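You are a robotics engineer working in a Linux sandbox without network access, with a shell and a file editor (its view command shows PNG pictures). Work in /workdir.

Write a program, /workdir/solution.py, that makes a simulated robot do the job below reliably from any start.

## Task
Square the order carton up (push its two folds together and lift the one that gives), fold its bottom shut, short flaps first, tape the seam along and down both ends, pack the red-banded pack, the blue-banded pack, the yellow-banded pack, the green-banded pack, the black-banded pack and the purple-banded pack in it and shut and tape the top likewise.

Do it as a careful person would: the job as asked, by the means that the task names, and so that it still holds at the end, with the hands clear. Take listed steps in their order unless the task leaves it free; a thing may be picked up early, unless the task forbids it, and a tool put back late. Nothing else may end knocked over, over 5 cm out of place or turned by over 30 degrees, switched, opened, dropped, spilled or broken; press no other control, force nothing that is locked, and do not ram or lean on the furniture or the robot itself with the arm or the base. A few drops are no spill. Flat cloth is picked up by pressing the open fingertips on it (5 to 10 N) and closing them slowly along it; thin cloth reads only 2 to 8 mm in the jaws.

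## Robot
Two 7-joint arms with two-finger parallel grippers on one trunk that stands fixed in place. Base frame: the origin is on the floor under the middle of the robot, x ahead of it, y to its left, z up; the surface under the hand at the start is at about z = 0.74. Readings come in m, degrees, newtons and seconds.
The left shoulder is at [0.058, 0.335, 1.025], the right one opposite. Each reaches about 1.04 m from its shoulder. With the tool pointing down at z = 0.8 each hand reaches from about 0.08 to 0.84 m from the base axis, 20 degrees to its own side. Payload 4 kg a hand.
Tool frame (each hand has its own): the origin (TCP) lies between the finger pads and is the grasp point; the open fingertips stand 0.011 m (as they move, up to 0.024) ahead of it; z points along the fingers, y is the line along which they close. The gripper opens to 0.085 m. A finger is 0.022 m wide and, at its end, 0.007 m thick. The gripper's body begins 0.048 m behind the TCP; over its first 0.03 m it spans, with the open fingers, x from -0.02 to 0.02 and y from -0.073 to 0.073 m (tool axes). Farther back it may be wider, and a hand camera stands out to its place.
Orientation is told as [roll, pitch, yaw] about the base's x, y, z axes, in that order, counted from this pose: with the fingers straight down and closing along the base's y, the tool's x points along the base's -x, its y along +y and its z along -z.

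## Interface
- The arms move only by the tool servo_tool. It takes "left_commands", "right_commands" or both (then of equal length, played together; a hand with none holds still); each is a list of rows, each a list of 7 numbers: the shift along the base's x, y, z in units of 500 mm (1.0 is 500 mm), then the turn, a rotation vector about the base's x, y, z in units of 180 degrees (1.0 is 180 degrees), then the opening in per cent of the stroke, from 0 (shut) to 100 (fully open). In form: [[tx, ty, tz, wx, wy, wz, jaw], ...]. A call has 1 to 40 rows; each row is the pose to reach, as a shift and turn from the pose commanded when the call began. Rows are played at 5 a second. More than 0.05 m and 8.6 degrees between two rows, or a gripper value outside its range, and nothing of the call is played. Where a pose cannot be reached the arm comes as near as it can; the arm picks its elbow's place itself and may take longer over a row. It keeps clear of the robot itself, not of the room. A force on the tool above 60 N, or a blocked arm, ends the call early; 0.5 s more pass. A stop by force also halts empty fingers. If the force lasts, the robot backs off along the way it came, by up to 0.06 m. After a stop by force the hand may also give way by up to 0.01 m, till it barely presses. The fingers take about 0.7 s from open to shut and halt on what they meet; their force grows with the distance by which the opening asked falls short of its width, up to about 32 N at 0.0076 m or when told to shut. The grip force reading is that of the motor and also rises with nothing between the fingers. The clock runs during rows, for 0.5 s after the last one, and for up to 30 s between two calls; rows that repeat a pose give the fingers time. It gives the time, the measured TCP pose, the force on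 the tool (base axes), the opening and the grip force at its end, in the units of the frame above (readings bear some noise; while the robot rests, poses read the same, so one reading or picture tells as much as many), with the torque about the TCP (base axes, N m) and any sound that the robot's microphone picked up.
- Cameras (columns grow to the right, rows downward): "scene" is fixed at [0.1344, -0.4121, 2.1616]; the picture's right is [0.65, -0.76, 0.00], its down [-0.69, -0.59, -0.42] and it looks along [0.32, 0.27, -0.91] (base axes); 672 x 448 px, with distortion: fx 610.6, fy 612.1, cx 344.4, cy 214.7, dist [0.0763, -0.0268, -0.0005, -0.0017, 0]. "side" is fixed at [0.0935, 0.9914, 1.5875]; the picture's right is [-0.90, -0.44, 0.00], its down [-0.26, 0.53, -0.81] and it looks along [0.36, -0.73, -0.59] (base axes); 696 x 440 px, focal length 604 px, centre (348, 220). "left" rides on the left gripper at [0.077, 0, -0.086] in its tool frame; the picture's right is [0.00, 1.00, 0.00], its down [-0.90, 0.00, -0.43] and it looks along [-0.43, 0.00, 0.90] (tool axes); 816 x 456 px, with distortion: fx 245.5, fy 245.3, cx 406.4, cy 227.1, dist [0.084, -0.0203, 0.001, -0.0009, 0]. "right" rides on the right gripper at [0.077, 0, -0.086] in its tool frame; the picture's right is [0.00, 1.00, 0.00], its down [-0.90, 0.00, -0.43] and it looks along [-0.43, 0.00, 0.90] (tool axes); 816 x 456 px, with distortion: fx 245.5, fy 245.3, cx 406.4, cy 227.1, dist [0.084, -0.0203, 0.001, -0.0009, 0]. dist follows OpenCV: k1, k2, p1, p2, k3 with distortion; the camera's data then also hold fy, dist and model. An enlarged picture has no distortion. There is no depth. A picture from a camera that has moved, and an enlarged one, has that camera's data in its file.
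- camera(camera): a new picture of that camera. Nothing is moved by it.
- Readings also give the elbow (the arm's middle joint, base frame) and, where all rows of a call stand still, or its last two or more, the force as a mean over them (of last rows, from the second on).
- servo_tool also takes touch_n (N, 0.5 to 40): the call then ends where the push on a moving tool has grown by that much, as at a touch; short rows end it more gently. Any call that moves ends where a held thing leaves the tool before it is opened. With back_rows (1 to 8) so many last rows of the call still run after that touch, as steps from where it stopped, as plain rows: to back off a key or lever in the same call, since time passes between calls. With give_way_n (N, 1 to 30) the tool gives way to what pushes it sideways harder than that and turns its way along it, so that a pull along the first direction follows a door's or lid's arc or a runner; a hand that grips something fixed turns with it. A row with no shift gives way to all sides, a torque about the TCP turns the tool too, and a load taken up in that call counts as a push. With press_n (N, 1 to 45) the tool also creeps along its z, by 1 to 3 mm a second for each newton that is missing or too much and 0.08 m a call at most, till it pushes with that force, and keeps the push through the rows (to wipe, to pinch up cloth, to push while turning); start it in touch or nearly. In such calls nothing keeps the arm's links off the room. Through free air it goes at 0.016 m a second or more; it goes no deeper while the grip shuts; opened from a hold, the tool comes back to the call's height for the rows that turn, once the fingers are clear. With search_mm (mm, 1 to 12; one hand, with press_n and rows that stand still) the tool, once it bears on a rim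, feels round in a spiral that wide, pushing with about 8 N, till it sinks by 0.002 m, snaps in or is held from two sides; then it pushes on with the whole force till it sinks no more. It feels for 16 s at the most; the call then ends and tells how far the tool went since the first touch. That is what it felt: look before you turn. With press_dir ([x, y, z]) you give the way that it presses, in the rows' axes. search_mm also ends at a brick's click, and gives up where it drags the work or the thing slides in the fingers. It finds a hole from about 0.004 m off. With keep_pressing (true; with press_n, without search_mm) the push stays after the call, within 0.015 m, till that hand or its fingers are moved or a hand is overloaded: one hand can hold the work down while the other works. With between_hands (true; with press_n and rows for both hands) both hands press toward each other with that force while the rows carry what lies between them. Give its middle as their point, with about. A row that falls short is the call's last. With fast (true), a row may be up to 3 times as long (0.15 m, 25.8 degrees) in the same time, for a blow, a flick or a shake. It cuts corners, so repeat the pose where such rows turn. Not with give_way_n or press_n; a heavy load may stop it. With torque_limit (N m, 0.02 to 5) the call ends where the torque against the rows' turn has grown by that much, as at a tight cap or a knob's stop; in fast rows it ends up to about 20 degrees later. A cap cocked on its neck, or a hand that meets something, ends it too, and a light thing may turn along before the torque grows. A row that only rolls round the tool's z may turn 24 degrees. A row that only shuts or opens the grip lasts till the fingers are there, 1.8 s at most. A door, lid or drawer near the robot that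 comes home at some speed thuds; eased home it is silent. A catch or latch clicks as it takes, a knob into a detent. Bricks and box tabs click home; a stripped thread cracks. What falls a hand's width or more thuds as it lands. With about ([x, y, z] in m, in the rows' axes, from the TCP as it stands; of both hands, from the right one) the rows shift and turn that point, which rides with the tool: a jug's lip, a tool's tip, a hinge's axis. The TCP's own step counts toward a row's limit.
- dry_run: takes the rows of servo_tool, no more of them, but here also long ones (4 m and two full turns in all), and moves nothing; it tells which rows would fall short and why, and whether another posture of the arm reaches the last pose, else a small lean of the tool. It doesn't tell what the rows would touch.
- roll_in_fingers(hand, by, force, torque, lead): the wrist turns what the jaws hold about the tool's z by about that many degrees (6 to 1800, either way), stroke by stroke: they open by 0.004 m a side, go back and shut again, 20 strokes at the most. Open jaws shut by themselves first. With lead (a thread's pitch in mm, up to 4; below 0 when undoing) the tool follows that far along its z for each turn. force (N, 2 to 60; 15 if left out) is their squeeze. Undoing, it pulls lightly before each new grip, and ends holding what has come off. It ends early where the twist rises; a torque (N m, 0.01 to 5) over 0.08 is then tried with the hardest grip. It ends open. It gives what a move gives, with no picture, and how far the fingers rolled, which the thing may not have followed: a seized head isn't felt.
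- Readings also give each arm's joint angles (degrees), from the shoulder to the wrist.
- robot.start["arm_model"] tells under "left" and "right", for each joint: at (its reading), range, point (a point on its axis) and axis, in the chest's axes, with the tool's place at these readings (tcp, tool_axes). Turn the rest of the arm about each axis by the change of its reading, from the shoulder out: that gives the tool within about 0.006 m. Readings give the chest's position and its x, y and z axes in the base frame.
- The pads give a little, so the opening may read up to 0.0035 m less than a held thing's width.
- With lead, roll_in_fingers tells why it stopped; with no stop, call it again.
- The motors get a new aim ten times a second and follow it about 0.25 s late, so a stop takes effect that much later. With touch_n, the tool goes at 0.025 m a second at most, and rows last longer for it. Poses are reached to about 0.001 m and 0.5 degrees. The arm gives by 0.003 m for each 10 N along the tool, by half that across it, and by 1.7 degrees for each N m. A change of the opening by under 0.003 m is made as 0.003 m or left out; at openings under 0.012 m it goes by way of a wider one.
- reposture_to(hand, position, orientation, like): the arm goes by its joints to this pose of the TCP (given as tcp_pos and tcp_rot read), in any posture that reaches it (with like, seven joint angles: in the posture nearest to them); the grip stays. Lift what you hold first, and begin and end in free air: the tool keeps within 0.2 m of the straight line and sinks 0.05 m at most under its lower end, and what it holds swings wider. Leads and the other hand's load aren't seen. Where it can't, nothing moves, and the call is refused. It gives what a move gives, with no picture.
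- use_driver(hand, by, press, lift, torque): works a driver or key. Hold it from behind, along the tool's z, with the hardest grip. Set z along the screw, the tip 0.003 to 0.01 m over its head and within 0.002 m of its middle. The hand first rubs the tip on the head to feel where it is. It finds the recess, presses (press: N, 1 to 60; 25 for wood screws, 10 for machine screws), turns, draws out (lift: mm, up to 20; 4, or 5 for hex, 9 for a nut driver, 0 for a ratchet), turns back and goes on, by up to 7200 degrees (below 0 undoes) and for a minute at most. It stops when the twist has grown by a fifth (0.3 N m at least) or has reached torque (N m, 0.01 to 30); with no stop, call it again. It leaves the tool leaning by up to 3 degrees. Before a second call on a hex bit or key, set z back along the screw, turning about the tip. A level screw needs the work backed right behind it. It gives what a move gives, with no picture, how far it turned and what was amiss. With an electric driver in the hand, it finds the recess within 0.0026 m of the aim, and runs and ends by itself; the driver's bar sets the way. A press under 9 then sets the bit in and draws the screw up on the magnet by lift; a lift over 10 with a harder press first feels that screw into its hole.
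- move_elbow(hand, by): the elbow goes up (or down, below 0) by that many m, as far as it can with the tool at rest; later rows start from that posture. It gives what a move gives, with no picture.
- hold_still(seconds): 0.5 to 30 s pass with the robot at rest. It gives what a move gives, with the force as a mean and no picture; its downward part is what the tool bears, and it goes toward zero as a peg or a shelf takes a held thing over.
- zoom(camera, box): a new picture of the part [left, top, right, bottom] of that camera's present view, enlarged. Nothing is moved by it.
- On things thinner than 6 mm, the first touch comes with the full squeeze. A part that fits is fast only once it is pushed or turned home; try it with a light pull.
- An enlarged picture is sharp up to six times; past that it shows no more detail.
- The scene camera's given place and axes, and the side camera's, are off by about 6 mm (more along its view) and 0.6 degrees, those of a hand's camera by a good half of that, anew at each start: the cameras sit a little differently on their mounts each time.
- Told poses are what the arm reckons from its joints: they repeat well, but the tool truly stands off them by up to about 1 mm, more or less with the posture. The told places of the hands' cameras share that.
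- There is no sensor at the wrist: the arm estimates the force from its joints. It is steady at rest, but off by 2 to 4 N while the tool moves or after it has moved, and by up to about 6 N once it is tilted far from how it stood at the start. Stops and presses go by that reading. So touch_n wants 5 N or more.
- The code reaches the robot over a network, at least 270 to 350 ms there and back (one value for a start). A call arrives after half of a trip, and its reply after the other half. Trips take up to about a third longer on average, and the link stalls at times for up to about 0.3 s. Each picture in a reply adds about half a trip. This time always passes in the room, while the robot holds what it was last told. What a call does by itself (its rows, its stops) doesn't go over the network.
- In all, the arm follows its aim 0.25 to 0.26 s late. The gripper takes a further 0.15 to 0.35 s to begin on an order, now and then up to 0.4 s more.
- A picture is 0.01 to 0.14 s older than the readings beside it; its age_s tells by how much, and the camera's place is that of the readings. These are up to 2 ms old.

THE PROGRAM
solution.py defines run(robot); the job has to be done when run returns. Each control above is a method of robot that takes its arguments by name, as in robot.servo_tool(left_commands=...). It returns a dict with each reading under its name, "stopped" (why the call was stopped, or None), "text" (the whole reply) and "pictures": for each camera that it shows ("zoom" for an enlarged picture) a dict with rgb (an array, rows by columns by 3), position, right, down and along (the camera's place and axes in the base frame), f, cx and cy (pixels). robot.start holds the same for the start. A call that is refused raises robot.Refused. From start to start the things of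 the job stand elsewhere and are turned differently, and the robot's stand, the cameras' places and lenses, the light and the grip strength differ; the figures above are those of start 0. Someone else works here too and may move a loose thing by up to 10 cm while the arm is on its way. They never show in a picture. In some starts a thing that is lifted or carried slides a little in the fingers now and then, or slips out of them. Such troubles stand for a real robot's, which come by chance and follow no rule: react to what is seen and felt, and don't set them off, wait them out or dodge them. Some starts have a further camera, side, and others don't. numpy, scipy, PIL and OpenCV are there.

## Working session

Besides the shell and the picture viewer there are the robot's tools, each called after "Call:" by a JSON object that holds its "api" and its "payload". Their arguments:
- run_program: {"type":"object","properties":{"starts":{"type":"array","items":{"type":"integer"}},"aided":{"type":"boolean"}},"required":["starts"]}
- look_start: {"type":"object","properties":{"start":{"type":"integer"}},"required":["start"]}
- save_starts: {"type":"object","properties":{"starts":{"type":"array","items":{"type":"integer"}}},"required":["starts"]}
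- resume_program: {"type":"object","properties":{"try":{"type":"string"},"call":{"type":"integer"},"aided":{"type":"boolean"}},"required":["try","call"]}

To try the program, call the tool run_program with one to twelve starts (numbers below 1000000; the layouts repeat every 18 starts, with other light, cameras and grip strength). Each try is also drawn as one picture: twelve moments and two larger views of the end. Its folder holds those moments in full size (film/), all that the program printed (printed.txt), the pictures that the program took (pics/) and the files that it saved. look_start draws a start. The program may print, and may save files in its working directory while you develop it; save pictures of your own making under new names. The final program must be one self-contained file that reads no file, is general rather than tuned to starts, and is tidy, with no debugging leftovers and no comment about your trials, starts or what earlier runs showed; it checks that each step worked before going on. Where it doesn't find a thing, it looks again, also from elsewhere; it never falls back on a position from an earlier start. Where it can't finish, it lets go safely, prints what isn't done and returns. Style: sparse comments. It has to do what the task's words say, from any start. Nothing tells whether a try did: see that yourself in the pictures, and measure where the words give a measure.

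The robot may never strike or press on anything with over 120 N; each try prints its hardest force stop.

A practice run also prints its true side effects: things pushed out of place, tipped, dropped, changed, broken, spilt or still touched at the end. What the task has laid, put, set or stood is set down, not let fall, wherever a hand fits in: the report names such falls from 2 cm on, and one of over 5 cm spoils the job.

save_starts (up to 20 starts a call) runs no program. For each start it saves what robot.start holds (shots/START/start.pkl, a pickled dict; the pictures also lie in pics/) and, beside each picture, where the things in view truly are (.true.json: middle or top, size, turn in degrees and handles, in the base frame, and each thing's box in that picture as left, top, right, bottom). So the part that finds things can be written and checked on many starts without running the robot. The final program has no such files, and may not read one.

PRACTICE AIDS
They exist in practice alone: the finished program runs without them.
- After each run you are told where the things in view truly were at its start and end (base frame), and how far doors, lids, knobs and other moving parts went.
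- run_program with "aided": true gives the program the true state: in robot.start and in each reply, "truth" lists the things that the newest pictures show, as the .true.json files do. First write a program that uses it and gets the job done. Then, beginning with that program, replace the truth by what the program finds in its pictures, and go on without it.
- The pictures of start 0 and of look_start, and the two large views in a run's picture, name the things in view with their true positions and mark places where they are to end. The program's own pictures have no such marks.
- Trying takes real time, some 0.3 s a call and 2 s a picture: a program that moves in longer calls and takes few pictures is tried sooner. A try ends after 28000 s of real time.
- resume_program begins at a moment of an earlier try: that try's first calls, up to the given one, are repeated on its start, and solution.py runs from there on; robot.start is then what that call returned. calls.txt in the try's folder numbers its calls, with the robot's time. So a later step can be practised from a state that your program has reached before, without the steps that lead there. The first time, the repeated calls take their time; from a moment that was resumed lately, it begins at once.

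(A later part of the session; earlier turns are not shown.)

Call:
{"api": "run_program", "payload": {"starts": [216,221,231,232,233,234,235,236,237,238,239,240]}}

```text
start 216: the program ran to its end; ended at 1180 s after 390 calls; force stops 0; side effects: none; picture: runs/077_start216/film.png
truly, at the start (base frame, m): order carton middle [0.595, 0.02, 0.742], turned -90.0 degrees; red-banded pack middle [0.457, 0.276, 0.765], turned 0.0 degrees; order carton inside top [0.533, 0.02, 0.833], turned -90.0 degrees; blue-banded pack middle [0.542, 0.276, 0.765], turned 0.0 degrees; yellow-banded pack middle [0.627, 0.276, 0.765], turned 0.0 degrees; green-banded pack middle [0.712, 0.276, 0.765], turned 0.0 degrees; black-banded pack middle [0.514, -0.51, 0.765], turned 90.0 degrees; purple-banded pack middle [0.724, -0.51, 0.765], turned 90.0 degrees; order carton left bottom flap middle [0.485, 0.04, 0.749], turned to 0.0 degrees (shut 90.0, open 0.0); order carton left wall middle [0.595, 0.04, 0.749], turned to 2.0 degrees (shut 90.0, open 0.0); order carton back bottom flap middle [0.481, -0.16, 0.752], turned to 0.0 degrees (shut 90.0, open 0.0); order carton front bottom flap middle [0.481, 0.02, 0.742], turned to 0.0 degrees (shut 90.0, open 0.0); order carton back wall middle [0.595, -0.16, 0.752], turned to 178.0 degrees (shut 90.0, open 0.0); order carton left top flap middle [0.705, 0.04, 0.749], turned to 0.0 degrees (shut 90.0, open 0.0); order carton front top flap middle [0.709, 0.02, 0.742], turned to 0.0 degrees (shut 90.0, open 0.0); red tape gun middle [0.594, -0.375, 0.769], turned 0.0 degrees
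truly, at the end (base frame, m): order carton middle [0.54, -0.049, 0.81], turned 148.0 degrees; red-banded pack middle [0.637, 0.076, 0.772], turned -122.0 degrees; order carton inside top [0.588, 0.029, 0.748], turned 148.0 degrees; blue-banded pack middle [0.565, -0.033, 0.772], turned 58.0 degrees; yellow-banded pack middle [0.603, 0.019, 0.772], turned 59.0 degrees; green-banded pack middle [0.513, 0.073, 0.81], turned -30.0 degrees; black-banded pack middle [0.656, -0.011, 0.816], turned 151.0 degrees; purple-banded pack middle [0.588, 0.03, 0.821], turned 148.0 degrees; order carton right top flap middle [0.531, 0.066, 0.874], turned to 89.9 degrees (shut 90.0, open 0.0); order carton right wall middle [0.491, 0.089, 0.81], turned to 88.7 degrees (shut 90.0, open 0.0); red tape gun middle [0.613, -0.374, 0.769], turned 0.0 degrees; order carton back top flap middle [0.609, 0.07, 0.878], turned to 90.2 degrees (shut 90.0, open 0.0); green hose plug middle [0.475, 0.567, 0.748], turned -180.0 degrees; order carton back wall middle [0.633, 0.109, 0.81], turned to 91.3 degrees (shut 90.0, open 0.0); order carton front top flap middle [0.564, -0.01, 0.878], turned to 90.2 degrees (shut 90.0, open 0.0); white hose plug middle [0.555, 0.562, 0.748], turned -180.0 degrees
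truly, parts that move: order carton left bottom flap turns from 90 (shut) to 0 (open) degrees: 0 at the start, 0 to 99.6 on the way, 89.7 at the end; order carton left wall turns from 90 (shut) to 0 (open) degrees: 2 at the start, 2 to 135 on the way, 88.7 at the end; order carton back bottom flap turns from 90 (shut) to 0 (open) degrees: 0 at the start, 0 to 90.3 on the way, 90 at the end; order carton front bottom flap turns from 90 (shut) to 0 (open) degrees: 0 at the start, 0 to 90.5 on the way, 90 at the end; order carton back wall turns from 90 (shut) to 0 (open) degrees: 178 at the start, 45 to 178 on the way, 91.3 at the end; order carton left top flap turns from 90 (shut) to 0 (open) degrees: 0 at the start, 0 to 101.5 on the way, 89.9 at the end; order carton front top flap turns from 90 (shut) to 0 (open) degrees: 0 at the start, 0 to 90.4 on the way, 90.2 at the end; order carton back top flap turns from 90 (shut) to 0 (open) degrees: 0 at the start, 0 to 90.3 on the way, 90.2 at the end
Done.

start 221: the program ran to its end; ended at 1531 s after 522 calls; force stops 0; side effects: none; picture: runs/077_start221/film.png
truly, at the start (base frame, m): order carton middle [0.606, 0.177, 0.742], turned -85.0 degrees; red-banded pack middle [0.5, 0.457, 0.765], turned 6.0 degrees; order carton inside top [0.544, 0.172, 0.833], turned -85.0 degrees; blue-banded pack middle [0.593, 0.459, 0.765], turned 1.0 degrees; yellow-banded pack middle [0.677, 0.426, 0.765], turned 0.0 degrees; green-banded pack middle [0.762, 0.426, 0.765], turned 0.0 degrees; black-banded pack middle [0.545, -0.368, 0.765], turned 91.0 degrees; purple-banded pack middle [0.746, -0.413, 0.765], turned 74.0 degrees; order carton back bottom flap middle [0.509, -0.012, 0.752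], turned to 0.0 degrees (shut 90.0, open 0.0); order carton back wall middle [0.622, -0.002, 0.752], turned to 178.0 degrees (shut 90.0, open 0.0); order carton front bottom flap middle [0.492, 0.167, 0.742], turned to 0.0 degrees (shut 90.0, open 0.0); order carton left bottom flap middle [0.495, 0.187, 0.749], turned to 0.0 degrees (shut 90.0, open 0.0); order carton back top flap middle [0.735, 0.008, 0.752], turned to 0.0 degrees (shut 90.0, open 0.0); order carton left wall middle [0.604, 0.197, 0.749], turned to 2.0 degrees (shut 90.0, open 0.0); red tape gun middle [0.714, -0.227, 0.769], turned -2.0 degrees; order carton front top flap middle [0.719, 0.187, 0.742], turned to 0.0 degrees (shut 90.0, open 0.0)
truly, at the end (base frame, m): order carton middle [0.534, -0.053, 0.81], turned 147.0 degrees; red-banded pack middle [0.631, 0.072, 0.772], turned 57.0 degrees; order carton inside top [0.584, 0.024, 0.748], turned 147.0 degrees; blue-banded pack middle [0.558, -0.037, 0.772], turned 57.0 degrees; yellow-banded pack middle [0.597, 0.014, 0.772], turned 58.0 degrees; green-banded pack middle [0.508, 0.068, 0.813], turned -31.0 degrees; black-banded pack middle [0.653, -0.02, 0.815], turned 149.0 degrees; purple-banded pack middle [0.582, 0.024, 0.821], turned 146.0 degrees; order carton front top flap middle [0.559, -0.014, 0.878], turned to 90.2 degrees (shut 90.0, open 0.0); order carton right top flap middle [0.527, 0.062, 0.874], turned to 89.9 degrees (shut 90.0, open 0.0); order carton right wall middle [0.488, 0.086, 0.81], turned to 88.4 degrees (shut 90.0, open 0.0); order carton back top flap middle [0.605, 0.066, 0.878], turned to 90.2 degrees (shut 90.0, open 0.0); order carton left top flap middle [0.637, -0.011, 0.874], turned to 89.9 degrees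 (shut 90.0, open 0.0); order carton back wall middle [0.63, 0.104, 0.81], turned to 91.6 degrees (shut 90.0, open 0.0); order carton left wall middle [0.676, -0.035, 0.81], turned to 88.4 degrees (shut 90.0, open 0.0); order carton front bottom flap middle [0.559, -0.014, 0.742], turned to 90.0 degrees (shut 90.0, open 0.0)
truly, parts that move: order carton back bottom flap turns from 90 (shut) to 0 (open) degrees: 0 at the start, 0 to 90.3 on the way, 90 at the end; order carton back wall turns from 90 (shut) to 0 (open) degrees: 178 at the start, 45 to 178 on the way, 91.6 at the end; order carton front bottom flap turns from 90 (shut) to 0 (open) degrees: 0 at the start, 0 to 90.5 on the way, 90 at the end; order carton left bottom flap turns from 90 (shut) to 0 (open) degrees: 0 at the start, -0.3 to 100.8 on the way, 89.7 at the end; order carton back top flap turns from 90 (shut) to 0 (open) degrees: 0 at the start, 0 to 90.3 on the way, 90.2 at the end; order carton left wall turns from 90 (shut) to 0 (open) degrees: 2 at the start, 2 to 135 on the way, 88.4 at the end; order carton front top flap turns from 90 (shut) to 0 (open) degrees: 0 at the start, -0.4 to 90.4 on the way, 90.2 at the end; order carton left top flap turns from 90 (shut) to 0 (open) degrees: 0 at the start, 0 to 101.5 on the way, 89.9 at the end
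the right hand lost its load
the tape does not cover the seam and both ends
the tape does not cover the seam and both ends
Done.

start 231: the program ran to its end; ended at 337 s after 114 calls; force stops 0; side effects: none; picture: runs/077_start231/film.png
truly, at the start (base frame, m): order carton middle [0.643, -0.007, 0.742], turned -91.0 degrees; red-banded pack middle [0.507, 0.261, 0.765], turned 1.0 degrees; order carton inside top [0.581, -0.006, 0.833], turned -91.0 degrees; blue-banded pack middle [0.589, 0.294, 0.765], turned -2.0 degrees; yellow-banded pack middle [0.677, 0.276, 0.765], turned 0.0 degrees; green-banded pack middle [0.783, 0.235, 0.765], turned 15.0 degrees; black-banded pack middle [0.545, -0.532, 0.765], turned 93.0 degrees; purple-banded pack middle [0.822, -0.548, 0.765], turned 84.0 degrees; order carton back bottom flap middle [0.526, -0.185, 0.752], turned to 0.0 degrees (shut 90.0, open 0.0); order carton back wall middle [0.64, -0.187, 0.752], turned to 178.0 degrees (shut 90.0, open 0.0); order carton front bottom flap middle [0.529, -0.005, 0.742], turned to 0.0 degrees (shut 90.0, open 0.0); order carton left bottom flap middle [0.533, 0.015, 0.749], turned to 0.0 degrees (shut 90.0, open 0.0); order carton left wall middle [0.643, 0.013, 0.749], turned to 2.0 degrees (shut 90.0, open 0.0); order carton back top flap middle [0.754, -0.189, 0.752], turned to 0.0 degrees (shut 90.0, open 0.0); red tape gun middle [0.705, -0.372, 0.769], turned -1.0 degrees; order carton front top flap middle [0.757, -0.01, 0.742], turned to 0.0 degrees (shut 90.0, open 0.0)
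truly, at the end (base frame, m): order carton middle [0.647, -0.122, 0.742], turned -87.0 degrees; red-banded pack middle [0.507, 0.261, 0.765], turned 1.0 degrees; order carton inside top [0.585, -0.125, 0.833], turned -87.0 degrees; blue-banded pack middle [0.589, 0.294, 0.765], turned -2.0 degrees; yellow-banded pack middle [0.677, 0.276, 0.765], turned 0.0 degrees; green-banded pack middle [0.783, 0.235, 0.765], turned 15.0 degrees; black-banded pack middle [0.545, -0.532, 0.765], turned 93.0 degrees; purple-banded pack middle [0.819, -0.572, 0.766], turned 84.0 degrees; order carton back bottom flap middle [0.543, -0.307, 0.752], turned to 0.0 degrees (shut 90.0, open 0.0); order carton back wall middle [0.657, -0.301, 0.752], turned to 178.0 degrees (shut 90.0, open 0.0); order carton front bottom flap middle [0.534, -0.128, 0.742], turned to 0.0 degrees (shut 90.0, open 0.0); order carton left bottom flap middle [0.536, -0.108, 0.749], turned to 0.0 degrees (shut 90.0, open 0.0); white hose plug middle [0.605, 0.562, 0.748], turned -180.0 degrees
truly, parts that move: order carton back bottom flap turns from 90 (shut) to 0 (open) degrees: 0 at the start, 0 to 0 on the way, 0 at the end; order carton back wall turns from 90 (shut) to 0 (open) degrees: 178 at the start, 178 to 178 on the way, 178 at the end; order carton front bottom flap turns from 90 (shut) to 0 (open) degrees: 0 at the start, 0 to 0 on the way, 0 at the end; order carton left bottom flap turns from 90 (shut) to 0 (open) degrees: 0 at the start, 0 to 0 on the way, 0 at the end; order carton left wall turns from 90 (shut) to 0 (open) degrees: 2 at the start, 2 to 2 on the way, 2 at the end; order carton back top flap turns from 90 (shut) to 0 (open) degrees: 0 at the start, 0 to 0.1 on the way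, 0.1 at the end; order carton front top flap turns from 90 (shut) to 0 (open) degrees: 0 at the start, 0 to 0 on the way, 0 at the end; order carton right bottom flap turns from 90 (shut) to 0 (open) degrees: -0 at the start, -0 to -0 on the way, -0 at the end
the fingers do not hold the folds
the fingers do not hold the folds
the fingers do not hold the folds
the fingers do not hold the folds
the fingers do not hold the folds
the fingers do not hold the folds
Not done: square the carton; stand it bottom up; line it up; fold the bottom; tape the bottom; tip it on its end; stand it upright; line it up; pack the red-banded pack; pack the blue-banded pack; pack the yellow-banded pack; pack the green-banded pack; pack the black-banded pack; pack the purple-banded pack; line it up; fold the top; tape the top

start 232: the program ran to its end; ended at 1204 s after 417 calls; force stops 0; side effects: none; picture: runs/077_start232/film.png
truly, at the start (base frame, m): order carton middle [0.57, 0.048, 0.742], turned -93.0 degrees; red-banded pack middle [0.395, 0.338, 0.765], turned -2.0 degrees; order carton inside top [0.508, 0.051, 0.833], turned -93.0 degrees; blue-banded pack middle [0.488, 0.274, 0.765], turned 1.0 degrees; yellow-banded pack middle [0.574, 0.301, 0.765], turned -4.0 degrees; green-banded pack middle [0.757, 0.289, 0.765], turned -27.0 degrees; black-banded pack middle [0.472, -0.446, 0.765], turned 101.0 degrees; purple-banded pack middle [0.733, -0.492, 0.765], turned 85.0 degrees; order carton back bottom flap middle [0.448, -0.127, 0.752], turned to 0.0 degrees (shut 90.0, open 0.0); order carton back wall middle [0.562, -0.132, 0.752], turned to 178.0 degrees (shut 90.0, open 0.0); order carton left bottom flap middle [0.461, 0.073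, 0.749], turned to 0.0 degrees (shut 90.0, open 0.0); order carton left wall middle [0.571, 0.068, 0.749], turned to 2.0 degrees (shut 90.0, open 0.0); order carton front bottom flap middle [0.456, 0.053, 0.742], turned to 0.0 degrees (shut 90.0, open 0.0); red tape gun middle [0.58, -0.316, 0.769], turned 1.0 degrees; order carton back top flap middle [0.675, -0.137, 0.752], turned to 0.0 degrees (shut 90.0, open 0.0); order carton left top flap middle [0.681, 0.063, 0.749], turned to 0.0 degrees (shut 90.0, open 0.0)
truly, at the end (base frame, m): order carton middle [0.539, -0.049, 0.81], turned 148.0 degrees; red-banded pack middle [0.632, 0.076, 0.772], turned 59.0 degrees; order carton inside top [0.587, 0.029, 0.748], turned 148.0 degrees; blue-banded pack middle [0.564, -0.033, 0.772], turned 59.0 degrees; yellow-banded pack middle [0.597, 0.021, 0.772], turned 58.0 degrees; green-banded pack middle [0.513, 0.075, 0.816], turned -31.0 degrees; black-banded pack middle [0.657, -0.015, 0.815], turned 149.0 degrees; purple-banded pack middle [0.585, 0.028, 0.821], turned 148.0 degrees; red tape gun middle [0.581, -0.315, 0.769], turned 1.0 degrees; order carton right top flap middle [0.529, 0.066, 0.874], turned to 89.9 degrees (shut 90.0, open 0.0); order carton right wall middle [0.49, 0.089, 0.81], turned to 88.7 degrees (shut 90.0, open 0.0); order carton back top flap middle [0.608, 0.07, 0.878], turned to 90.2 degrees (shut 90.0, open 0.0); order carton back wall middle [0.632, 0.109, 0.81], turned to 91.3 degrees (shut 90.0, open 0.0); order carton front top flap middle [0.563, -0.01, 0.878], turned to 90.2 degrees (shut 90.0, open 0.0); green hose plug middle [0.425, 0.617, 0.748], turned -180.0 degrees; white hose plug middle [0.505, 0.612, 0.748], turned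 -180.0 degrees
truly, parts that move: order carton back bottom flap turns from 90 (shut) to 0 (open) degrees: 0 at the start, 0 to 90.3 on the way, 90 at the end; order carton back wall turns from 90 (shut) to 0 (open) degrees: 178 at the start, 45 to 178 on the way, 91.3 at the end; order carton left bottom flap turns from 90 (shut) to 0 (open) degrees: 0 at the start, -0.3 to 100.5 on the way, 89.7 at the end; order carton left wall turns from 90 (shut) to 0 (open) degrees: 2 at the start, 2 to 135 on the way, 88.7 at the end; order carton front bottom flap turns from 90 (shut) to 0 (open) degrees: 0 at the start, 0 to 90.4 on the way, 90 at the end; order carton back top flap turns from 90 (shut) to 0 (open) degrees: 0 at the start, 0 to 90.3 on the way, 90.2 at the end; order carton left top flap turns from 90 (shut) to 0 (open) degrees: 0 at the start, 0 to 101.7 on the way, 89.9 at the end; order carton front top flap turns from 90 (shut) to 0 (open) degrees: 0 at the start, 0 to 90.4 on the way, 90.2 at the end
Done.

start 233: the program ran to its end; ended at 1228 s after 394 calls; force stops 0; side effects: none; picture: runs/077_start233/film.png
truly, at the start (base frame, m): order carton middle [0.626, 0.047, 0.742], turned -100.0 degrees; red-banded pack middle [0.502, 0.359, 0.765], turned -5.0 degrees; order carton inside top [0.565, 0.058, 0.833], turned -100.0 degrees; blue-banded pack middle [0.592, 0.326, 0.765], turned 0.0 degrees; yellow-banded pack middle [0.68, 0.301, 0.765], turned -1.0 degrees; green-banded pack middle [0.802, 0.348, 0.765], turned 5.0 degrees; black-banded pack middle [0.566, -0.477, 0.765], turned 105.0 degrees; purple-banded pack middle [0.76, -0.479, 0.765], turned 102.0 degrees; order carton back bottom flap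 middle [0.482, -0.11, 0.752], turned to 0.0 degrees (shut 90.0, open 0.0); order carton back wall middle [0.594, -0.13, 0.752], turned to 178.0 degrees (shut 90.0, open 0.0); order carton back top flap middle [0.706, -0.151, 0.752], turned to 0.0 degrees (shut 90.0, open 0.0); red tape gun middle [0.655, -0.33, 0.769], turned 7.0 degrees; order carton left bottom flap middle [0.522, 0.086, 0.749], turned to 0.0 degrees (shut 90.0, open 0.0); order carton front bottom flap middle [0.514, 0.067, 0.742], turned to 0.0 degrees (shut 90.0, open 0.0); order carton left wall middle [0.63, 0.066, 0.749], turned to 2.0 degrees (shut 90.0, open 0.0); order carton front top flap middle [0.738, 0.026, 0.742], turned to 0.0 degrees (shut 90.0, open 0.0)
truly, at the end (base frame, m): order carton middle [0.539, -0.05, 0.81], turned 147.0 degrees; red-banded pack middle [0.641, 0.071, 0.772], turned -123.0 degrees; order carton inside top [0.589, 0.027, 0.748], turned 147.0 degrees; blue-banded pack middle [0.569, -0.038, 0.772], turned 57.0 degrees; yellow-banded pack middle [0.607, 0.015, 0.772], turned 58.0 degrees; green-banded pack middle [0.514, 0.074, 0.772], turned -32.0 degrees; black-banded pack middle [0.658, -0.017, 0.816], turned 149.0 degrees; purple-banded pack middle [0.587, 0.029, 0.821], turned 147.0 degrees; order carton right top flap middle [0.532, 0.066, 0.874], turned to 89.9 degrees (shut 90.0, open 0.0); order carton right wall middle [0.493, 0.09, 0.81], turned to 87.9 degrees (shut 90.0, open 0.0); order carton back top flap middle [0.609, 0.069, 0.878], turned to 90.2 degrees (shut 90.0, open 0.0); red tape gun middle [0.655, -0.329, 0.769], turned 6.0 degrees; order carton front top flap middle [0.564, -0.012, 0.878], turned to 90.2 degrees (shut 90.0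, open 0.0); order carton back wall middle [0.634, 0.107, 0.81], turned to 92.1 degrees (shut 90.0, open 0.0); green hose plug middle [0.525, 0.617, 0.748], turned -180.0 degrees; order carton left top flap middle [0.641, -0.009, 0.874], turned to 89.9 degrees (shut 90.0, open 0.0)
truly, parts that move: order carton back bottom flap turns from 90 (shut) to 0 (open) degrees: 0 at the start, 0 to 90.3 on the way, 90 at the end; order carton back wall turns from 90 (shut) to 0 (open) degrees: 178 at the start, 45 to 178 on the way, 92.1 at the end; order carton back top flap turns from 90 (shut) to 0 (open) degrees: 0 at the start, 0 to 90.3 on the way, 90.2 at the end; order carton left bottom flap turns from 90 (shut) to 0 (open) degrees: 0 at the start, -0.6 to 99.3 on the way, 89.7 at the end; order carton front bottom flap turns from 90 (shut) to 0 (open) degrees: 0 at the start, 0 to 90.4 on the way, 90 at the end; order carton left wall turns from 90 (shut) to 0 (open) degrees: 2 at the start, 2 to 135 on the way, 87.9 at the end; order carton front top flap turns from 90 (shut) to 0 (open) degrees: 0 at the start, 0 to 90.4 on the way, 90.2 at the end; order carton left top flap turns from 90 (shut) to 0 (open) degrees: 0 at the start, 0 to 101.1 on the way, 89.9 at the end
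Done.

start 234: the program ran to its end; ended at 1172 s after 383 calls; force stops 0; side effects: none; picture: runs/077_start234/film.png
truly, at the start (base frame, m): order carton middle [0.595, 0.02, 0.742], turned -90.0 degrees; red-banded pack middle [0.457, 0.276, 0.765], turned 0.0 degrees; order carton inside top [0.533, 0.02, 0.833], turned -90.0 degrees; blue-banded pack middle [0.542, 0.276, 0.765], turned 0.0 degrees; yellow-banded pack middle [0.627, 0.276, 0.765], turned 0.0 degrees; green-banded pack middle [0.712, 0.276, 0.765], turned 0.0 degrees; black-banded pack middle [0.515, -0.51, 0.765], turned 90.0 degrees; purple-banded pack middle [0.725, -0.51, 0.765], turned 90.0 degrees; order carton back bottom flap middle [0.481, -0.16, 0.752], turned to 0.0 degrees (shut 90.0, open 0.0); order carton back wall middle [0.595, -0.16, 0.752], turned to 178.0 degrees (shut 90.0, open 0.0); order carton front bottom flap middle [0.481, 0.02, 0.742], turned to 0.0 degrees (shut 90.0, open 0.0); order carton left bottom flap middle [0.485, 0.04, 0.749], turned to 0.0 degrees (shut 90.0, open 0.0); order carton left wall middle [0.595, 0.04, 0.749], turned to 2.0 degrees (shut 90.0, open 0.0); order carton back top flap middle [0.709, -0.16, 0.752], turned to 0.0 degrees (shut 90.0, open 0.0); red tape gun middle [0.594, -0.374, 0.769], turned 0.0 degrees; order carton left top flap middle [0.705, 0.04, 0.749], turned to 0.0 degrees (shut 90.0, open 0.0)
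truly, at the end (base frame, m): order carton middle [0.541, -0.049, 0.81], turned 148.0 degrees; red-banded pack middle [0.635, 0.078, 0.772], turned -123.0 degrees; order carton inside top [0.59, 0.029, 0.748], turned 148.0 degrees; blue-banded pack middle [0.565, -0.033, 0.772], turned 58.0 degrees; yellow-banded pack middle [0.604, 0.021, 0.772], turned 58.0 degrees; green-banded pack middle [0.514, 0.072, 0.813], turned -29.0 degrees; black-banded pack middle [0.659, -0.015, 0.816], turned 149.0 degrees; purple-banded pack middle [0.586, 0.03, 0.821], turned 149.0 degrees; order carton right top flap middle [0.532, 0.066, 0.874], turned to 90.0 degrees (shut 90.0, open 0.0); order carton right wall middle [0.493, 0.09, 0.81], turned to 88.4 degrees (shut 90.0, open 0.0); red tape gun middle [0.602, -0.378, 0.769], turned 1.0 degrees; order carton back top flap middle [0.61, 0.07, 0.878], turned to 90.2 degrees (shut 90.0, open 0.0); order carton back wall middle [0.635, 0.109, 0.81], turned to 91.6 degrees (shut 90.0, open 0.0); order carton front top flap middle [0.565, -0.01, 0.878], turned to 90.2 degrees (shut 90.0, open 0.0); order carton left top flap middle [0.643, -0.006, 0.874], turned to 89.9 degrees (shut 90.0, open 0.0)
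truly, parts that move: order carton back bottom flap turns from 90 (shut) to 0 (open) degrees: 0 at the start, 0 to 90.3 on the way, 90 at the end; order carton back wall turns from 90 (shut) to 0 (open) degrees: 178 at the start, 45 to 178 on the way, 91.6 at the end; order carton front bottom flap turns from 90 (shut) to 0 (open) degrees: 0 at the start, 0 to 90.4 on the way, 90 at the end; order carton left bottom flap turns from 90 (shut) to 0 (open) degrees: 0 at the start, -0.1 to 100.1 on the way, 89.7 at the end; order carton left wall turns from 90 (shut) to 0 (open) degrees: 2 at the start, 2 to 135 on the way, 88.4 at the end; order carton back top flap turns from 90 (shut) to 0 (open) degrees: 0 at the start, 0 to 90.3 on the way, 90.2 at the end; order carton left top flap turns from 90 (shut) to 0 (open) degrees: 0 at the start, 0 to 100.7 on the way, 89.9 at the end; order carton front top flap turns from 90 (shut) to 0 (open) degrees: 0 at the start, -0.1 to 90.4 on the way, 90.2 at the end
Done.

start 235: the program ran to its end; ended at 1308 s after 438 calls; force stops 0; side effects: none; picture: runs/077_start235/film.png
truly, at the start (base frame, m): order carton middle [0.495, 0.07, 0.742], turned -90.0 degrees; red-banded pack middle [0.357, 0.326, 0.765], turned 0.0 degrees; order carton inside top [0.433, 0.07, 0.833], turned -90.0 degrees; blue-banded pack middle [0.442, 0.326, 0.765], turned 0.0 degrees; yellow-banded pack middle [0.527, 0.326, 0.765], turned 0.0 degrees; green-banded pack middle [0.612, 0.326, 0.765], turned 0.0 degrees; black-banded pack middle [0.415, -0.46, 0.765], turned 90.0 degrees; purple-banded pack middle [0.625, -0.46, 0.765], turned 90.0 degrees; order carton back wall middle [0.495, -0.11, 0.752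], turned to 178.0 degrees (shut 90.0, open 0.0); order carton back bottom flap middle [0.381, -0.11, 0.752], turned to 0.0 degrees (shut 90.0, open 0.0); order carton back top flap middle [0.609, -0.11, 0.752], turned to 0.0 degrees (shut 90.0, open 0.0); order carton left wall middle [0.495, 0.09, 0.749], turned to 2.0 degrees (shut 90.0, open 0.0); order carton front bottom flap middle [0.381, 0.07, 0.742], turned to 0.0 degrees (shut 90.0, open 0.0); order carton left bottom flap middle [0.385, 0.09, 0.749], turned to 0.0 degrees (shut 90.0, open 0.0); order carton left top flap middle [0.605, 0.09, 0.749], turned to 0.0 degrees (shut 90.0, open 0.0); order carton front top flap middle [0.609, 0.07, 0.742], turned to 0.0 degrees (shut 90.0, open 0.0)
truly, at the end (base frame, m): order carton middle [0.51, -0.008, 0.81], turned 155.0 degrees; red-banded pack middle [0.592, 0.128, 0.772], turned -115.0 degrees; order carton inside top [0.549, 0.075, 0.748], turned 155.0 degrees; blue-banded pack middle [0.533, 0.011, 0.772], turned 65.0 degrees; yellow-banded pack middle [0.566, 0.068, 0.772], turned 65.0 degrees; green-banded pack middle [0.47, 0.112, 0.811], turned -24.0 degrees; black-banded pack middle [0.619, 0.039, 0.816], turned 150.0 degrees; purple-banded pack middle [0.547, 0.076, 0.821], turned 156.0 degrees; order carton right top flap middle [0.487, 0.105, 0.874], turned to 90.0 degrees (shut 90.0, open 0.0); red tape gun middle [0.495, -0.322, 0.769], turned 1.0 degrees; order carton back top flap middle [0.565, 0.119, 0.878], turned to 90.2 degrees (shut 90.0, open 0.0); order carton right wall middle [0.445, 0.123, 0.81], turned to 88.8 degrees (shut 90.0, open 0.0); order carton back wall middle [0.584, 0.16, 0.81], turned to 91.2 degrees (shut 90.0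, open 0.0); order carton front top flap middle [0.529, 0.034, 0.878], turned to 90.2 degrees (shut 90.0, open 0.0); order carton left top flap middle [0.607, 0.048, 0.874], turned to 90.0 degrees (shut 90.0, open 0.0); order carton back bottom flap middle [0.565, 0.119, 0.742], turned to 90.0 degrees (shut 90.0, open 0.0)
truly, parts that move: order carton back wall turns from 90 (shut) to 0 (open) degrees: 178 at the start, 45 to 178 on the way, 91.2 at the end; order carton back bottom flap turns from 90 (shut) to 0 (open) degrees: 0 at the start, 0 to 90.3 on the way, 90 at the end; order carton back top flap turns from 90 (shut) to 0 (open) degrees: 0 at the start, 0 to 90.3 on the way, 90.2 at the end; order carton left wall turns from 90 (shut) to 0 (open) degrees: 2 at the start, 2 to 135 on the way, 88.8 at the end; order carton front bottom flap turns from 90 (shut) to 0 (open) degrees: 0 at the start, 0 to 90.5 on the way, 90 at the end; order carton left bottom flap turns from 90 (shut) to 0 (open) degrees: 0 at the start, -0.1 to 99 on the way, 89.7 at the end; order carton left top flap turns from 90 (shut) to 0 (open) degrees: 0 at the start, 0 to 101.3 on the way, 90 at the end; order carton front top flap turns from 90 (shut) to 0 (open) degrees: 0 at the start, -0.1 to 90.4 on the way, 90.2 at the end
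the tape gun has shifted in the fingers
Done.

start 236: the program ran to its end; ended at 1145 s after 375 calls; force stops 0; side effects: none; picture: runs/077_start236/film.png
truly, at the start (base frame, m): order carton middle [0.595, 0.07, 0.742], turned -90.0 degrees; red-banded pack middle [0.457, 0.326, 0.765], turned 0.0 degrees; order carton inside top [0.533, 0.07, 0.833], turned -90.0 degrees; blue-banded pack middle [0.542, 0.326, 0.765], turned 0.0 degrees; yellow-banded pack middle [0.627, 0.326, 0.765], turned 0.0 degrees; green-banded pack middle [0.712, 0.326, 0.765], turned 0.0 degrees; black-banded pack middle [0.514, -0.46, 0.765], turned 90.0 degrees; purple-banded pack middle [0.724, -0.46, 0.765], turned 90.0 degrees; order carton back bottom flap middle [0.481, -0.11, 0.752], turned to 0.0 degrees (shut 90.0, open 0.0); order carton back wall middle [0.595, -0.11, 0.752], turned to 178.0 degrees (shut 90.0, open 0.0); red tape gun middle [0.594, -0.325, 0.769], turned 0.0 degrees; order carton left bottom flap middle [0.485, 0.09, 0.749], turned to 0.0 degrees (shut 90.0, open 0.0); order carton front bottom flap middle [0.481, 0.07, 0.742], turned to 0.0 degrees (shut 90.0, open 0.0); order carton left wall middle [0.595, 0.09, 0.749], turned to 2.0 degrees (shut 90.0, open 0.0); order carton back top flap middle [0.709, -0.11, 0.752], turned to 0.0 degrees (shut 90.0, open 0.0)
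truly, at the end (base frame, m): order carton middle [0.537, -0.05, 0.81], turned 148.0 degrees; red-banded pack middle [0.631, 0.076, 0.772], turned -122.0 degrees; order carton inside top [0.585, 0.028, 0.748], turned 148.0 degrees; blue-banded pack middle [0.562, -0.035, 0.772], turned 58.0 degrees; yellow-banded pack middle [0.599, 0.017, 0.772], turned 59.0 degrees; green-banded pack middle [0.509, 0.069, 0.813], turned -29.0 degrees; black-banded pack middle [0.656, -0.018, 0.816], turned 150.0 degrees; purple-banded pack middle [0.582, 0.025, 0.821], turned -31.0 degrees; order carton right top flap middle [0.528, 0.064, 0.874], turned to 89.9 degrees (shut 90.0, open 0.0); red tape gun middle [0.603, -0.327, 0.769], turned -1.0 degrees; order carton right wall middle [0.489, 0.087, 0.81], turned to 88.9 degrees (shut 90.0, open 0.0); order carton back top flap middle [0.607, 0.069, 0.878], turned to 90.2 degrees (shut 90.0, open 0.0); order carton front top flap middle [0.561, -0.012, 0.878], turned to 90.2 degrees (shut 90.0, open 0.0); order carton back wall middle [0.631, 0.107, 0.81], turned to 91.1 degrees (shut 90.0, open 0.0); order carton left top flap middle [0.64, -0.007, 0.874], turned to 89.9 degrees (shut 90.0, open 0.0)
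truly, parts that move: order carton back bottom flap turns from 90 (shut) to 0 (open) degrees: 0 at the start, 0 to 90.3 on the way, 90 at the end; order carton back wall turns from 90 (shut) to 0 (open) degrees: 178 at the start, 45 to 178 on the way, 91.1 at the end; order carton left bottom flap turns from 90 (shut) to 0 (open) degrees: 0 at the start, -0.1 to 100.8 on the way, 89.7 at the end; order carton front bottom flap turns from 90 (shut) to 0 (open) degrees: 0 at the start, 0 to 90.5 on the way, 90 at the end; order carton left wall turns from 90 (shut) to 0 (open) degrees: 2 at the start, 2 to 135 on the way, 88.9 at the end; order carton back top flap turns from 90 (shut) to 0 (open) degrees: 0 at the start, 0 to 90.3 on the way, 90.2 at the end; order carton left top flap turns from 90 (shut) to 0 (open) degrees: 0 at the start, 0 to 101.1 on the way, 89.9 at the end; order carton front top flap turns from 90 (shut) to 0 (open) degrees: 0 at the start, -0.9 to 90.4 on the way, 90.2 at the end
Done.

start 237: the program ran to its end; ended at 1125 s after 380 calls; force stops 0; side effects: none; picture: runs/077_start237/film.png
truly, at the start (base frame, m): order carton middle [0.66, 0.044, 0.742], turned -112.0 degrees; red-banded pack middle [0.507, 0.276, 0.765], turned 0.0 degrees; order carton inside top [0.603, 0.067, 0.833], turned -112.0 degrees; blue-banded pack middle [0.596, 0.293, 0.765], turned -1.0 degrees; yellow-banded pack middle [0.677, 0.276, 0.765], turned 0.0 degrees; green-banded pack middle [0.765, 0.276, 0.765], turned -6.0 degrees; black-banded pack middle [0.576, -0.552, 0.765], turned 87.0 degrees; purple-banded pack middle [0.851, -0.538, 0.765], turned 72.0 degrees; order carton right wall middle [0.584, -0.142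, 0.745], turned to 2.0 degrees (shut 90.0, open 0.0); order carton right bottom flap middle [0.482, -0.099, 0.745], turned to -0.0 degrees (shut 90.0, open 0.0); order carton back wall middle [0.592, -0.123, 0.752], turned to 178.0 degrees (shut 90.0, open 0.0); order carton back bottom flap middle [0.486, -0.079, 0.752], turned to 0.0 degrees (shut 90.0, open 0.0); order carton left bottom flap middle [0.566, 0.104, 0.749], turned to 0.0 degrees (shut 90.0, open 0.0); order carton front bottom flap middle [0.555, 0.087, 0.742], turned to 0.0 degrees (shut 90.0, open 0.0); red tape gun middle [0.634, -0.358, 0.769], turned -9.0 degrees; order carton right top flap middle [0.685, -0.183, 0.745], turned to -0.0 degrees (shut 90.0, open 0.0)
truly, at the end (base frame, m): order carton middle [0.54, -0.05, 0.81], turned 150.0 degrees; red-banded pack middle [0.631, 0.079, 0.772], turned -120.0 degrees; order carton inside top [0.585, 0.03, 0.748], turned 150.0 degrees; blue-banded pack middle [0.565, -0.034, 0.772], turned 60.0 degrees; yellow-banded pack middle [0.598, 0.02, 0.772], turned 61.0 degrees; green-banded pack middle [0.51, 0.069, 0.815], turned -29.0 degrees; black-banded pack middle [0.655, -0.01, 0.816], turned -29.0 degrees; purple-banded pack middle [0.586, 0.03, 0.821], turned -29.0 degrees; order carton right top flap middle [0.528, 0.063, 0.874], turned to 89.9 degrees (shut 90.0, open 0.0); order carton right wall middle [0.488, 0.086, 0.81], turned to 89.5 degrees (shut 90.0, open 0.0); order carton back top flap middle [0.607, 0.07, 0.878], turned to 90.2 degrees (shut 90.0, open 0.0); red tape gun middle [0.636, -0.359, 0.769], turned -9.0 degrees; order carton back wall middle [0.63, 0.11, 0.81], turned to 90.5 degrees (shut 90.0, open 0.0); green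 hose plug middle [0.525, 0.567, 0.748], turned -180.0 degrees; order carton front top flap middle [0.562, -0.01, 0.878], turned to 90.2 degrees (shut 90.0, open 0.0); white hose plug middle [0.605, 0.562, 0.748], turned -180.0 degrees
truly, parts that move: order carton right wall turns from 90 (shut) to 0 (open) degrees: 2 at the start, 2 to 135 on the way, 89.5 at the end; order carton right bottom flap turns from 90 (shut) to 0 (open) degrees: -0 at the start, -0 to 100.1 on the way, 89.7 at the end; order carton back wall turns from 90 (shut) to 0 (open) degrees: 178 at the start, 45 to 178 on the way, 90.5 at the end; order carton back bottom flap turns from 90 (shut) to 0 (open) degrees: 0 at the start, 0 to 90.3 on the way, 90 at the end; order carton left bottom flap turns from 90 (shut) to 0 (open) degrees: 0 at the start, -0.1 to 99.7 on the way, 89.7 at the end; order carton front bottom flap turns from 90 (shut) to 0 (open) degrees: 0 at the start, 0 to 90.5 on the way, 90 at the end; order carton right top flap turns from 90 (shut) to 0 (open) degrees: -0 at the start, -0.1 to 98.8 on the way, 89.9 at the end; order carton back top flap turns from 90 (shut) to 0 (open) degrees: 0 at the start, 0 to 90.3 on the way, 90.2 at the end
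Done.

start 238: the program ran to its end; ended at 1330 s after 446 calls; force stops 0; side effects: none; picture: runs/077_start238/film.png
truly, at the start (base frame, m): order carton middle [0.628, 0.198, 0.742], turned -75.0 degrees; red-banded pack middle [0.446, 0.386, 0.765], turned 7.0 degrees; order carton inside top [0.568, 0.183, 0.833], turned -75.0 degrees; blue-banded pack middle [0.542, 0.426, 0.765], turned 0.0 degrees; yellow-banded pack middle [0.627, 0.426, 0.765], turned 0.0 degrees; green-banded pack middle [0.755, 0.436, 0.765], turned -1.0 degrees; black-banded pack middle [0.536, -0.395, 0.765], turned 92.0 degrees; purple-banded pack middle [0.777, -0.364, 0.765], turned 95.0 degrees; order carton back bottom flap middle [0.563, -0.004, 0.752], turned to 0.0 degrees (shut 90.0, open 0.0); red tape gun middle [0.63, -0.215, 0.769], turned -4.0 degrees; order carton back wall middle [0.673, 0.024, 0.752], turned to 178.0 degrees (shut 90.0, open 0.0); order carton front bottom flap middle [0.518, 0.17, 0.742], turned to 0.0 degrees (shut 90.0, open 0.0); order carton left bottom flap middle [0.517, 0.19, 0.749], turned to 0.0 degrees (shut 90.0, open 0.0); order carton left wall middle [0.623, 0.218, 0.749], turned to 2.0 degrees (shut 90.0, open 0.0); green hose plug middle [0.475, 0.717, 0.748], turned -180.0 degrees; white hose plug middle [0.555, 0.712, 0.748], turned -180.0 degrees
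truly, at the end (base frame, m): order carton middle [0.536, -0.052, 0.81], turned 147.0 degrees; red-banded pack middle [0.631, 0.073, 0.772], turned -123.0 degrees; order carton inside top [0.586, 0.025, 0.748], turned 147.0 degrees; blue-banded pack middle [0.56, -0.036, 0.772], turned 57.0 degrees; yellow-banded pack middle [0.598, 0.015, 0.772], turned 57.0 degrees; green-banded pack middle [0.51, 0.069, 0.813], turned -30.0 degrees; black-banded pack middle [0.653, -0.022, 0.815], turned 149.0 degrees; order carton right top flap middle [0.529, 0.064, 0.874], turned to 90.0 degrees (shut 90.0, open 0.0); order carton front top flap middle [0.561, -0.014, 0.878], turned to 90.2 degrees (shut 90.0, open 0.0); order carton right wall middle [0.49, 0.088, 0.81], turned to 87.9 degrees (shut 90.0, open 0.0); order carton back top flap middle [0.606, 0.067, 0.878], turned to 90.2 degrees (shut 90.0, open 0.0); red tape gun middle [0.63, -0.214, 0.769], turned -4.0 degrees; order carton left top flap middle [0.638, -0.011, 0.874], turned to 90.0 degrees (shut 90.0, open 0.0); order carton back wall middle [0.631, 0.105, 0.81], turned to 92.1 degrees (shut 90.0, open 0.0); order carton left wall middle [0.677, -0.035, 0.81], turned to 87.9 degrees (shut 90.0, open 0.0); order carton front bottom flap middle [0.561, -0.014, 0.742], turned to 90.0 degrees (shut 90.0, open 0.0)
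truly, parts that move: order carton back bottom flap turns from 90 (shut) to 0 (open) degrees: 0 at the start, 0 to 90.3 on the way, 90 at the end; order carton back wall turns from 90 (shut) to 0 (open) degrees: 178 at the start, 45 to 178 on the way, 92.1 at the end; order carton front bottom flap turns from 90 (shut) to 0 (open) degrees: 0 at the start, 0 to 90.4 on the way, 90 at the end; order carton left bottom flap turns from 90 (shut) to 0 (open) degrees: 0 at the start, 0 to 99 on the way, 89.7 at the end; order carton left wall turns from 90 (shut) to 0 (open) degrees: 2 at the start, 2 to 135 on the way, 87.9 at the end; order carton left top flap turns from 90 (shut) to 0 (open) degrees: 0 at the start, 0 to 102.1 on the way, 90 at the end; order carton front top flap turns from 90 (shut) to 0 (open) degrees: 0 at the start, -0.6 to 90.4 on the way, 90.2 at the end; order carton right bottom flap turns from 90 (shut) to 0 (open) degrees: -0 at the start, -0 to 101.5 on the way, 89.7 at the end
the tape gun has shifted in the fingers
the tape gun has shifted in the fingers
Done.

start 239: the program ran to its end; ended at 1135 s after 374 calls; force stops 0; side effects: none; picture: runs/077_start239/film.png
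truly, at the start (base frame, m): order carton middle [0.606, 0.177, 0.742], turned -85.0 degrees; red-banded pack middle [0.5, 0.457, 0.765], turned 6.0 degrees; order carton inside top [0.544, 0.171, 0.833], turned -85.0 degrees; blue-banded pack middle [0.594, 0.459, 0.765], turned 1.0 degrees; yellow-banded pack middle [0.677, 0.426, 0.765], turned 0.0 degrees; green-banded pack middle [0.762, 0.426, 0.765], turned 0.0 degrees; black-banded pack middle [0.545, -0.369, 0.765], turned 91.0 degrees; purple-banded pack middle [0.746, -0.413, 0.765], turned 74.0 degrees; green hose plug middle [0.525, 0.717, 0.748], turned -180.0 degrees; order carton back bottom flap middle [0.509, -0.012, 0.752], turned to 0.0 degrees (shut 90.0, open 0.0); white hose plug middle [0.605, 0.712, 0.748], turned -180.0 degrees; red hose plug middle [0.565, 0.772, 0.748], turned -180.0 degrees; order carton back wall middle [0.622, -0.002, 0.752], turned to 178.0 degrees (shut 90.0, open 0.0); yellow hose plug middle [0.485, 0.782, 0.748], turned -180.0 degrees; order carton left bottom flap middle [0.495, 0.187, 0.749], turned to 0.0 degrees (shut 90.0, open 0.0); blue hose plug middle [0.645, 0.777, 0.748], turned -180.0 degrees
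truly, at the end (base frame, m): order carton middle [0.545, -0.047, 0.81], turned 151.0 degrees; red-banded pack middle [0.634, 0.083, 0.772], turned -119.0 degrees; order carton inside top [0.59, 0.033, 0.748], turned 151.0 degrees; blue-banded pack middle [0.571, -0.031, 0.772], turned 60.0 degrees; yellow-banded pack middle [0.604, 0.023, 0.772], turned 62.0 degrees; green-banded pack middle [0.514, 0.07, 0.814], turned -28.0 degrees; black-banded pack middle [0.663, -0.01, 0.816], turned 152.0 degrees; purple-banded pack middle [0.591, 0.032, 0.821], turned -28.0 degrees; order carton right top flap middle [0.532, 0.065, 0.874], turned to 89.9 degrees (shut 90.0, open 0.0); order carton front top flap middle [0.567, -0.007, 0.878], turned to 90.2 degrees (shut 90.0, open 0.0); order carton right wall middle [0.492, 0.088, 0.81], turned to 89.9 degrees (shut 90.0, open 0.0); order carton back top flap middle [0.612, 0.073, 0.878], turned to 90.2 degrees (shut 90.0, open 0.0); order carton back wall middle [0.635, 0.113, 0.81], turned to 90.1 degrees (shut 90.0, open 0.0); order carton left top flap middle [0.648, 0.001, 0.874], turned to 89.9 degrees (shut 90.0, open 0.0); red tape gun middle [0.714, -0.228, 0.769], turned -1.0 degrees; order carton front bottom flap middle [0.567, -0.007, 0.742], turned to 90.0 degrees (shut 90.0, open 0.0)
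truly, parts that move: order carton back bottom flap turns from 90 (shut) to 0 (open) degrees: 0 at the start, 0 to 90.3 on the way, 90 at the end; order carton back wall turns from 90 (shut) to 0 (open) degrees: 178 at the start, 45 to 178 on the way, 90.1 at the end; order carton left bottom flap turns from 90 (shut) to 0 (open) degrees: 0 at the start, -0.1 to 99.5 on the way, 89.7 at the end; order carton left wall turns from 90 (shut) to 0 (open) degrees: 2 at the start, 2 to 135 on the way, 89.9 at the end; order carton front bottom flap turns from 90 (shut) to 0 (open) degrees: 0 at the start, 0 to 90.5 on the way, 90 at the end; order carton left top flap turns from 90 (shut) to 0 (open) degrees: 0 at the start, 0 to 101.7 on the way, 89.9 at the end; order carton front top flap turns from 90 (shut) to 0 (open) degrees: 0 at the start, -0.2 to 90.5 on the way, 90.2 at the end; order carton back top flap turns from 90 (shut) to 0 (open) degrees: 0 at the start, 0 to 90.3 on the way, 90.2 at the end
Done.

start 240: the program ran to its end; ended at 2057 s after 687 calls; force stops 0; side effects: none; picture: runs/077_start240/film.png
truly, at the start (base frame, m): order carton middle [0.535, 0.097, 0.742], turned -85.0 degrees; red-banded pack middle [0.404, 0.358, 0.765], turned 6.0 degrees; order carton inside top [0.473, 0.091, 0.833], turned -85.0 degrees; blue-banded pack middle [0.492, 0.326, 0.765], turned 0.0 degrees; yellow-banded pack middle [0.575, 0.322, 0.765], turned 2.0 degrees; green-banded pack middle [0.707, 0.309, 0.765], turned -2.0 degrees; black-banded pack middle [0.472, -0.497, 0.765], turned 95.0 degrees; purple-banded pack middle [0.758, -0.469, 0.765], turned 72.0 degrees; order carton back bottom flap middle [0.438, -0.093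, 0.752], turned to 0.0 degrees (shut 90.0, open 0.0); order carton back wall middle [0.552, -0.082, 0.752], turned to 178.0 degrees (shut 90.0, open 0.0); order carton left bottom flap middle [0.423, 0.107, 0.749], turned to 0.0 degrees (shut 90.0, open 0.0); order carton left wall middle [0.533, 0.117, 0.749], turned to 2.0 degrees (shut 90.0, open 0.0); order carton front bottom flap middle [0.421, 0.086, 0.742], turned to 0.0 degrees (shut 90.0, open 0.0); order carton back top flap middle [0.665, -0.072, 0.752], turned to 0.0 degrees (shut 90.0, open 0.0); order carton left top flap middle [0.642, 0.127, 0.749], turned to 0.0 degrees (shut 90.0, open 0.0); red tape gun middle [0.588, -0.32, 0.769], turned -2.0 degrees
truly, at the end (base frame, m): order carton middle [0.539, -0.047, 0.81], turned 148.0 degrees; red-banded pack middle [0.634, 0.079, 0.772], turned -122.0 degrees; order carton inside top [0.587, 0.031, 0.748], turned 148.0 degrees; blue-banded pack middle [0.564, -0.029, 0.772], turned 54.0 degrees; yellow-banded pack middle [0.602, 0.022, 0.772], turned 59.0 degrees; green-banded pack middle [0.512, 0.076, 0.811], turned -29.0 degrees; black-banded pack middle [0.657, -0.012, 0.816], turned 151.0 degrees; purple-banded pack middle [0.589, 0.03, 0.821], turned 145.0 degrees; order carton right top flap middle [0.529, 0.069, 0.874], turned to 89.9 degrees (shut 90.0, open 0.0); red tape gun middle [0.602, -0.32, 0.769], turned -2.0 degrees; order carton right wall middle [0.489, 0.092, 0.81], turned to 88.0 degrees (shut 90.0, open 0.0); order carton back top flap middle [0.606, 0.073, 0.878], turned to 90.2 degrees (shut 90.0, open 0.0); order carton back wall middle [0.63, 0.112, 0.81], turned to 92.0 degrees (shut 90.0, open 0.0); order carton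 front top flap middle [0.563, -0.008, 0.878], turned to 90.2 degrees (shut 90.0, open 0.0); green hose plug middle [0.425, 0.617, 0.748], turned -180.0 degrees; white hose plug middle [0.505, 0.612, 0.748], turned -180.0 degrees
truly, parts that move: order carton back bottom flap turns from 90 (shut) to 0 (open) degrees: 0 at the start, 0 to 90.3 on the way, 90 at the end; order carton back wall turns from 90 (shut) to 0 (open) degrees: 178 at the start, 45 to 178 on the way, 92 at the end; order carton left bottom flap turns from 90 (shut) to 0 (open) degrees: 0 at the start, -0.1 to 99.6 on the way, 89.7 at the end; order carton left wall turns from 90 (shut) to 0 (open) degrees: 2 at the start, 2 to 135 on the way, 88 at the end; order carton front bottom flap turns from 90 (shut) to 0 (open) degrees: 0 at the start, 0 to 90.4 on the way, 90 at the end; order carton back top flap turns from 90 (shut) to 0 (open) degrees: 0 at the start, 0 to 90.3 on the way, 90.2 at the end; order carton left top flap turns from 90 (shut) to 0 (open) degrees: 0 at the start, 0 to 102.5 on the way, 89.9 at the end; order carton front top flap turns from 90 (shut) to 0 (open) degrees: 0 at the start, -0.8 to 90.3 on the way, 90.2 at the end
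the tape does not cover the seam and both ends
the tape does not cover the seam and both ends
the tape does not cover the seam and both ends
the tape does not cover the seam and both ends
the tape does not cover the seam and both ends
the tape does not cover the seam and both ends
Not done: tape the top
```

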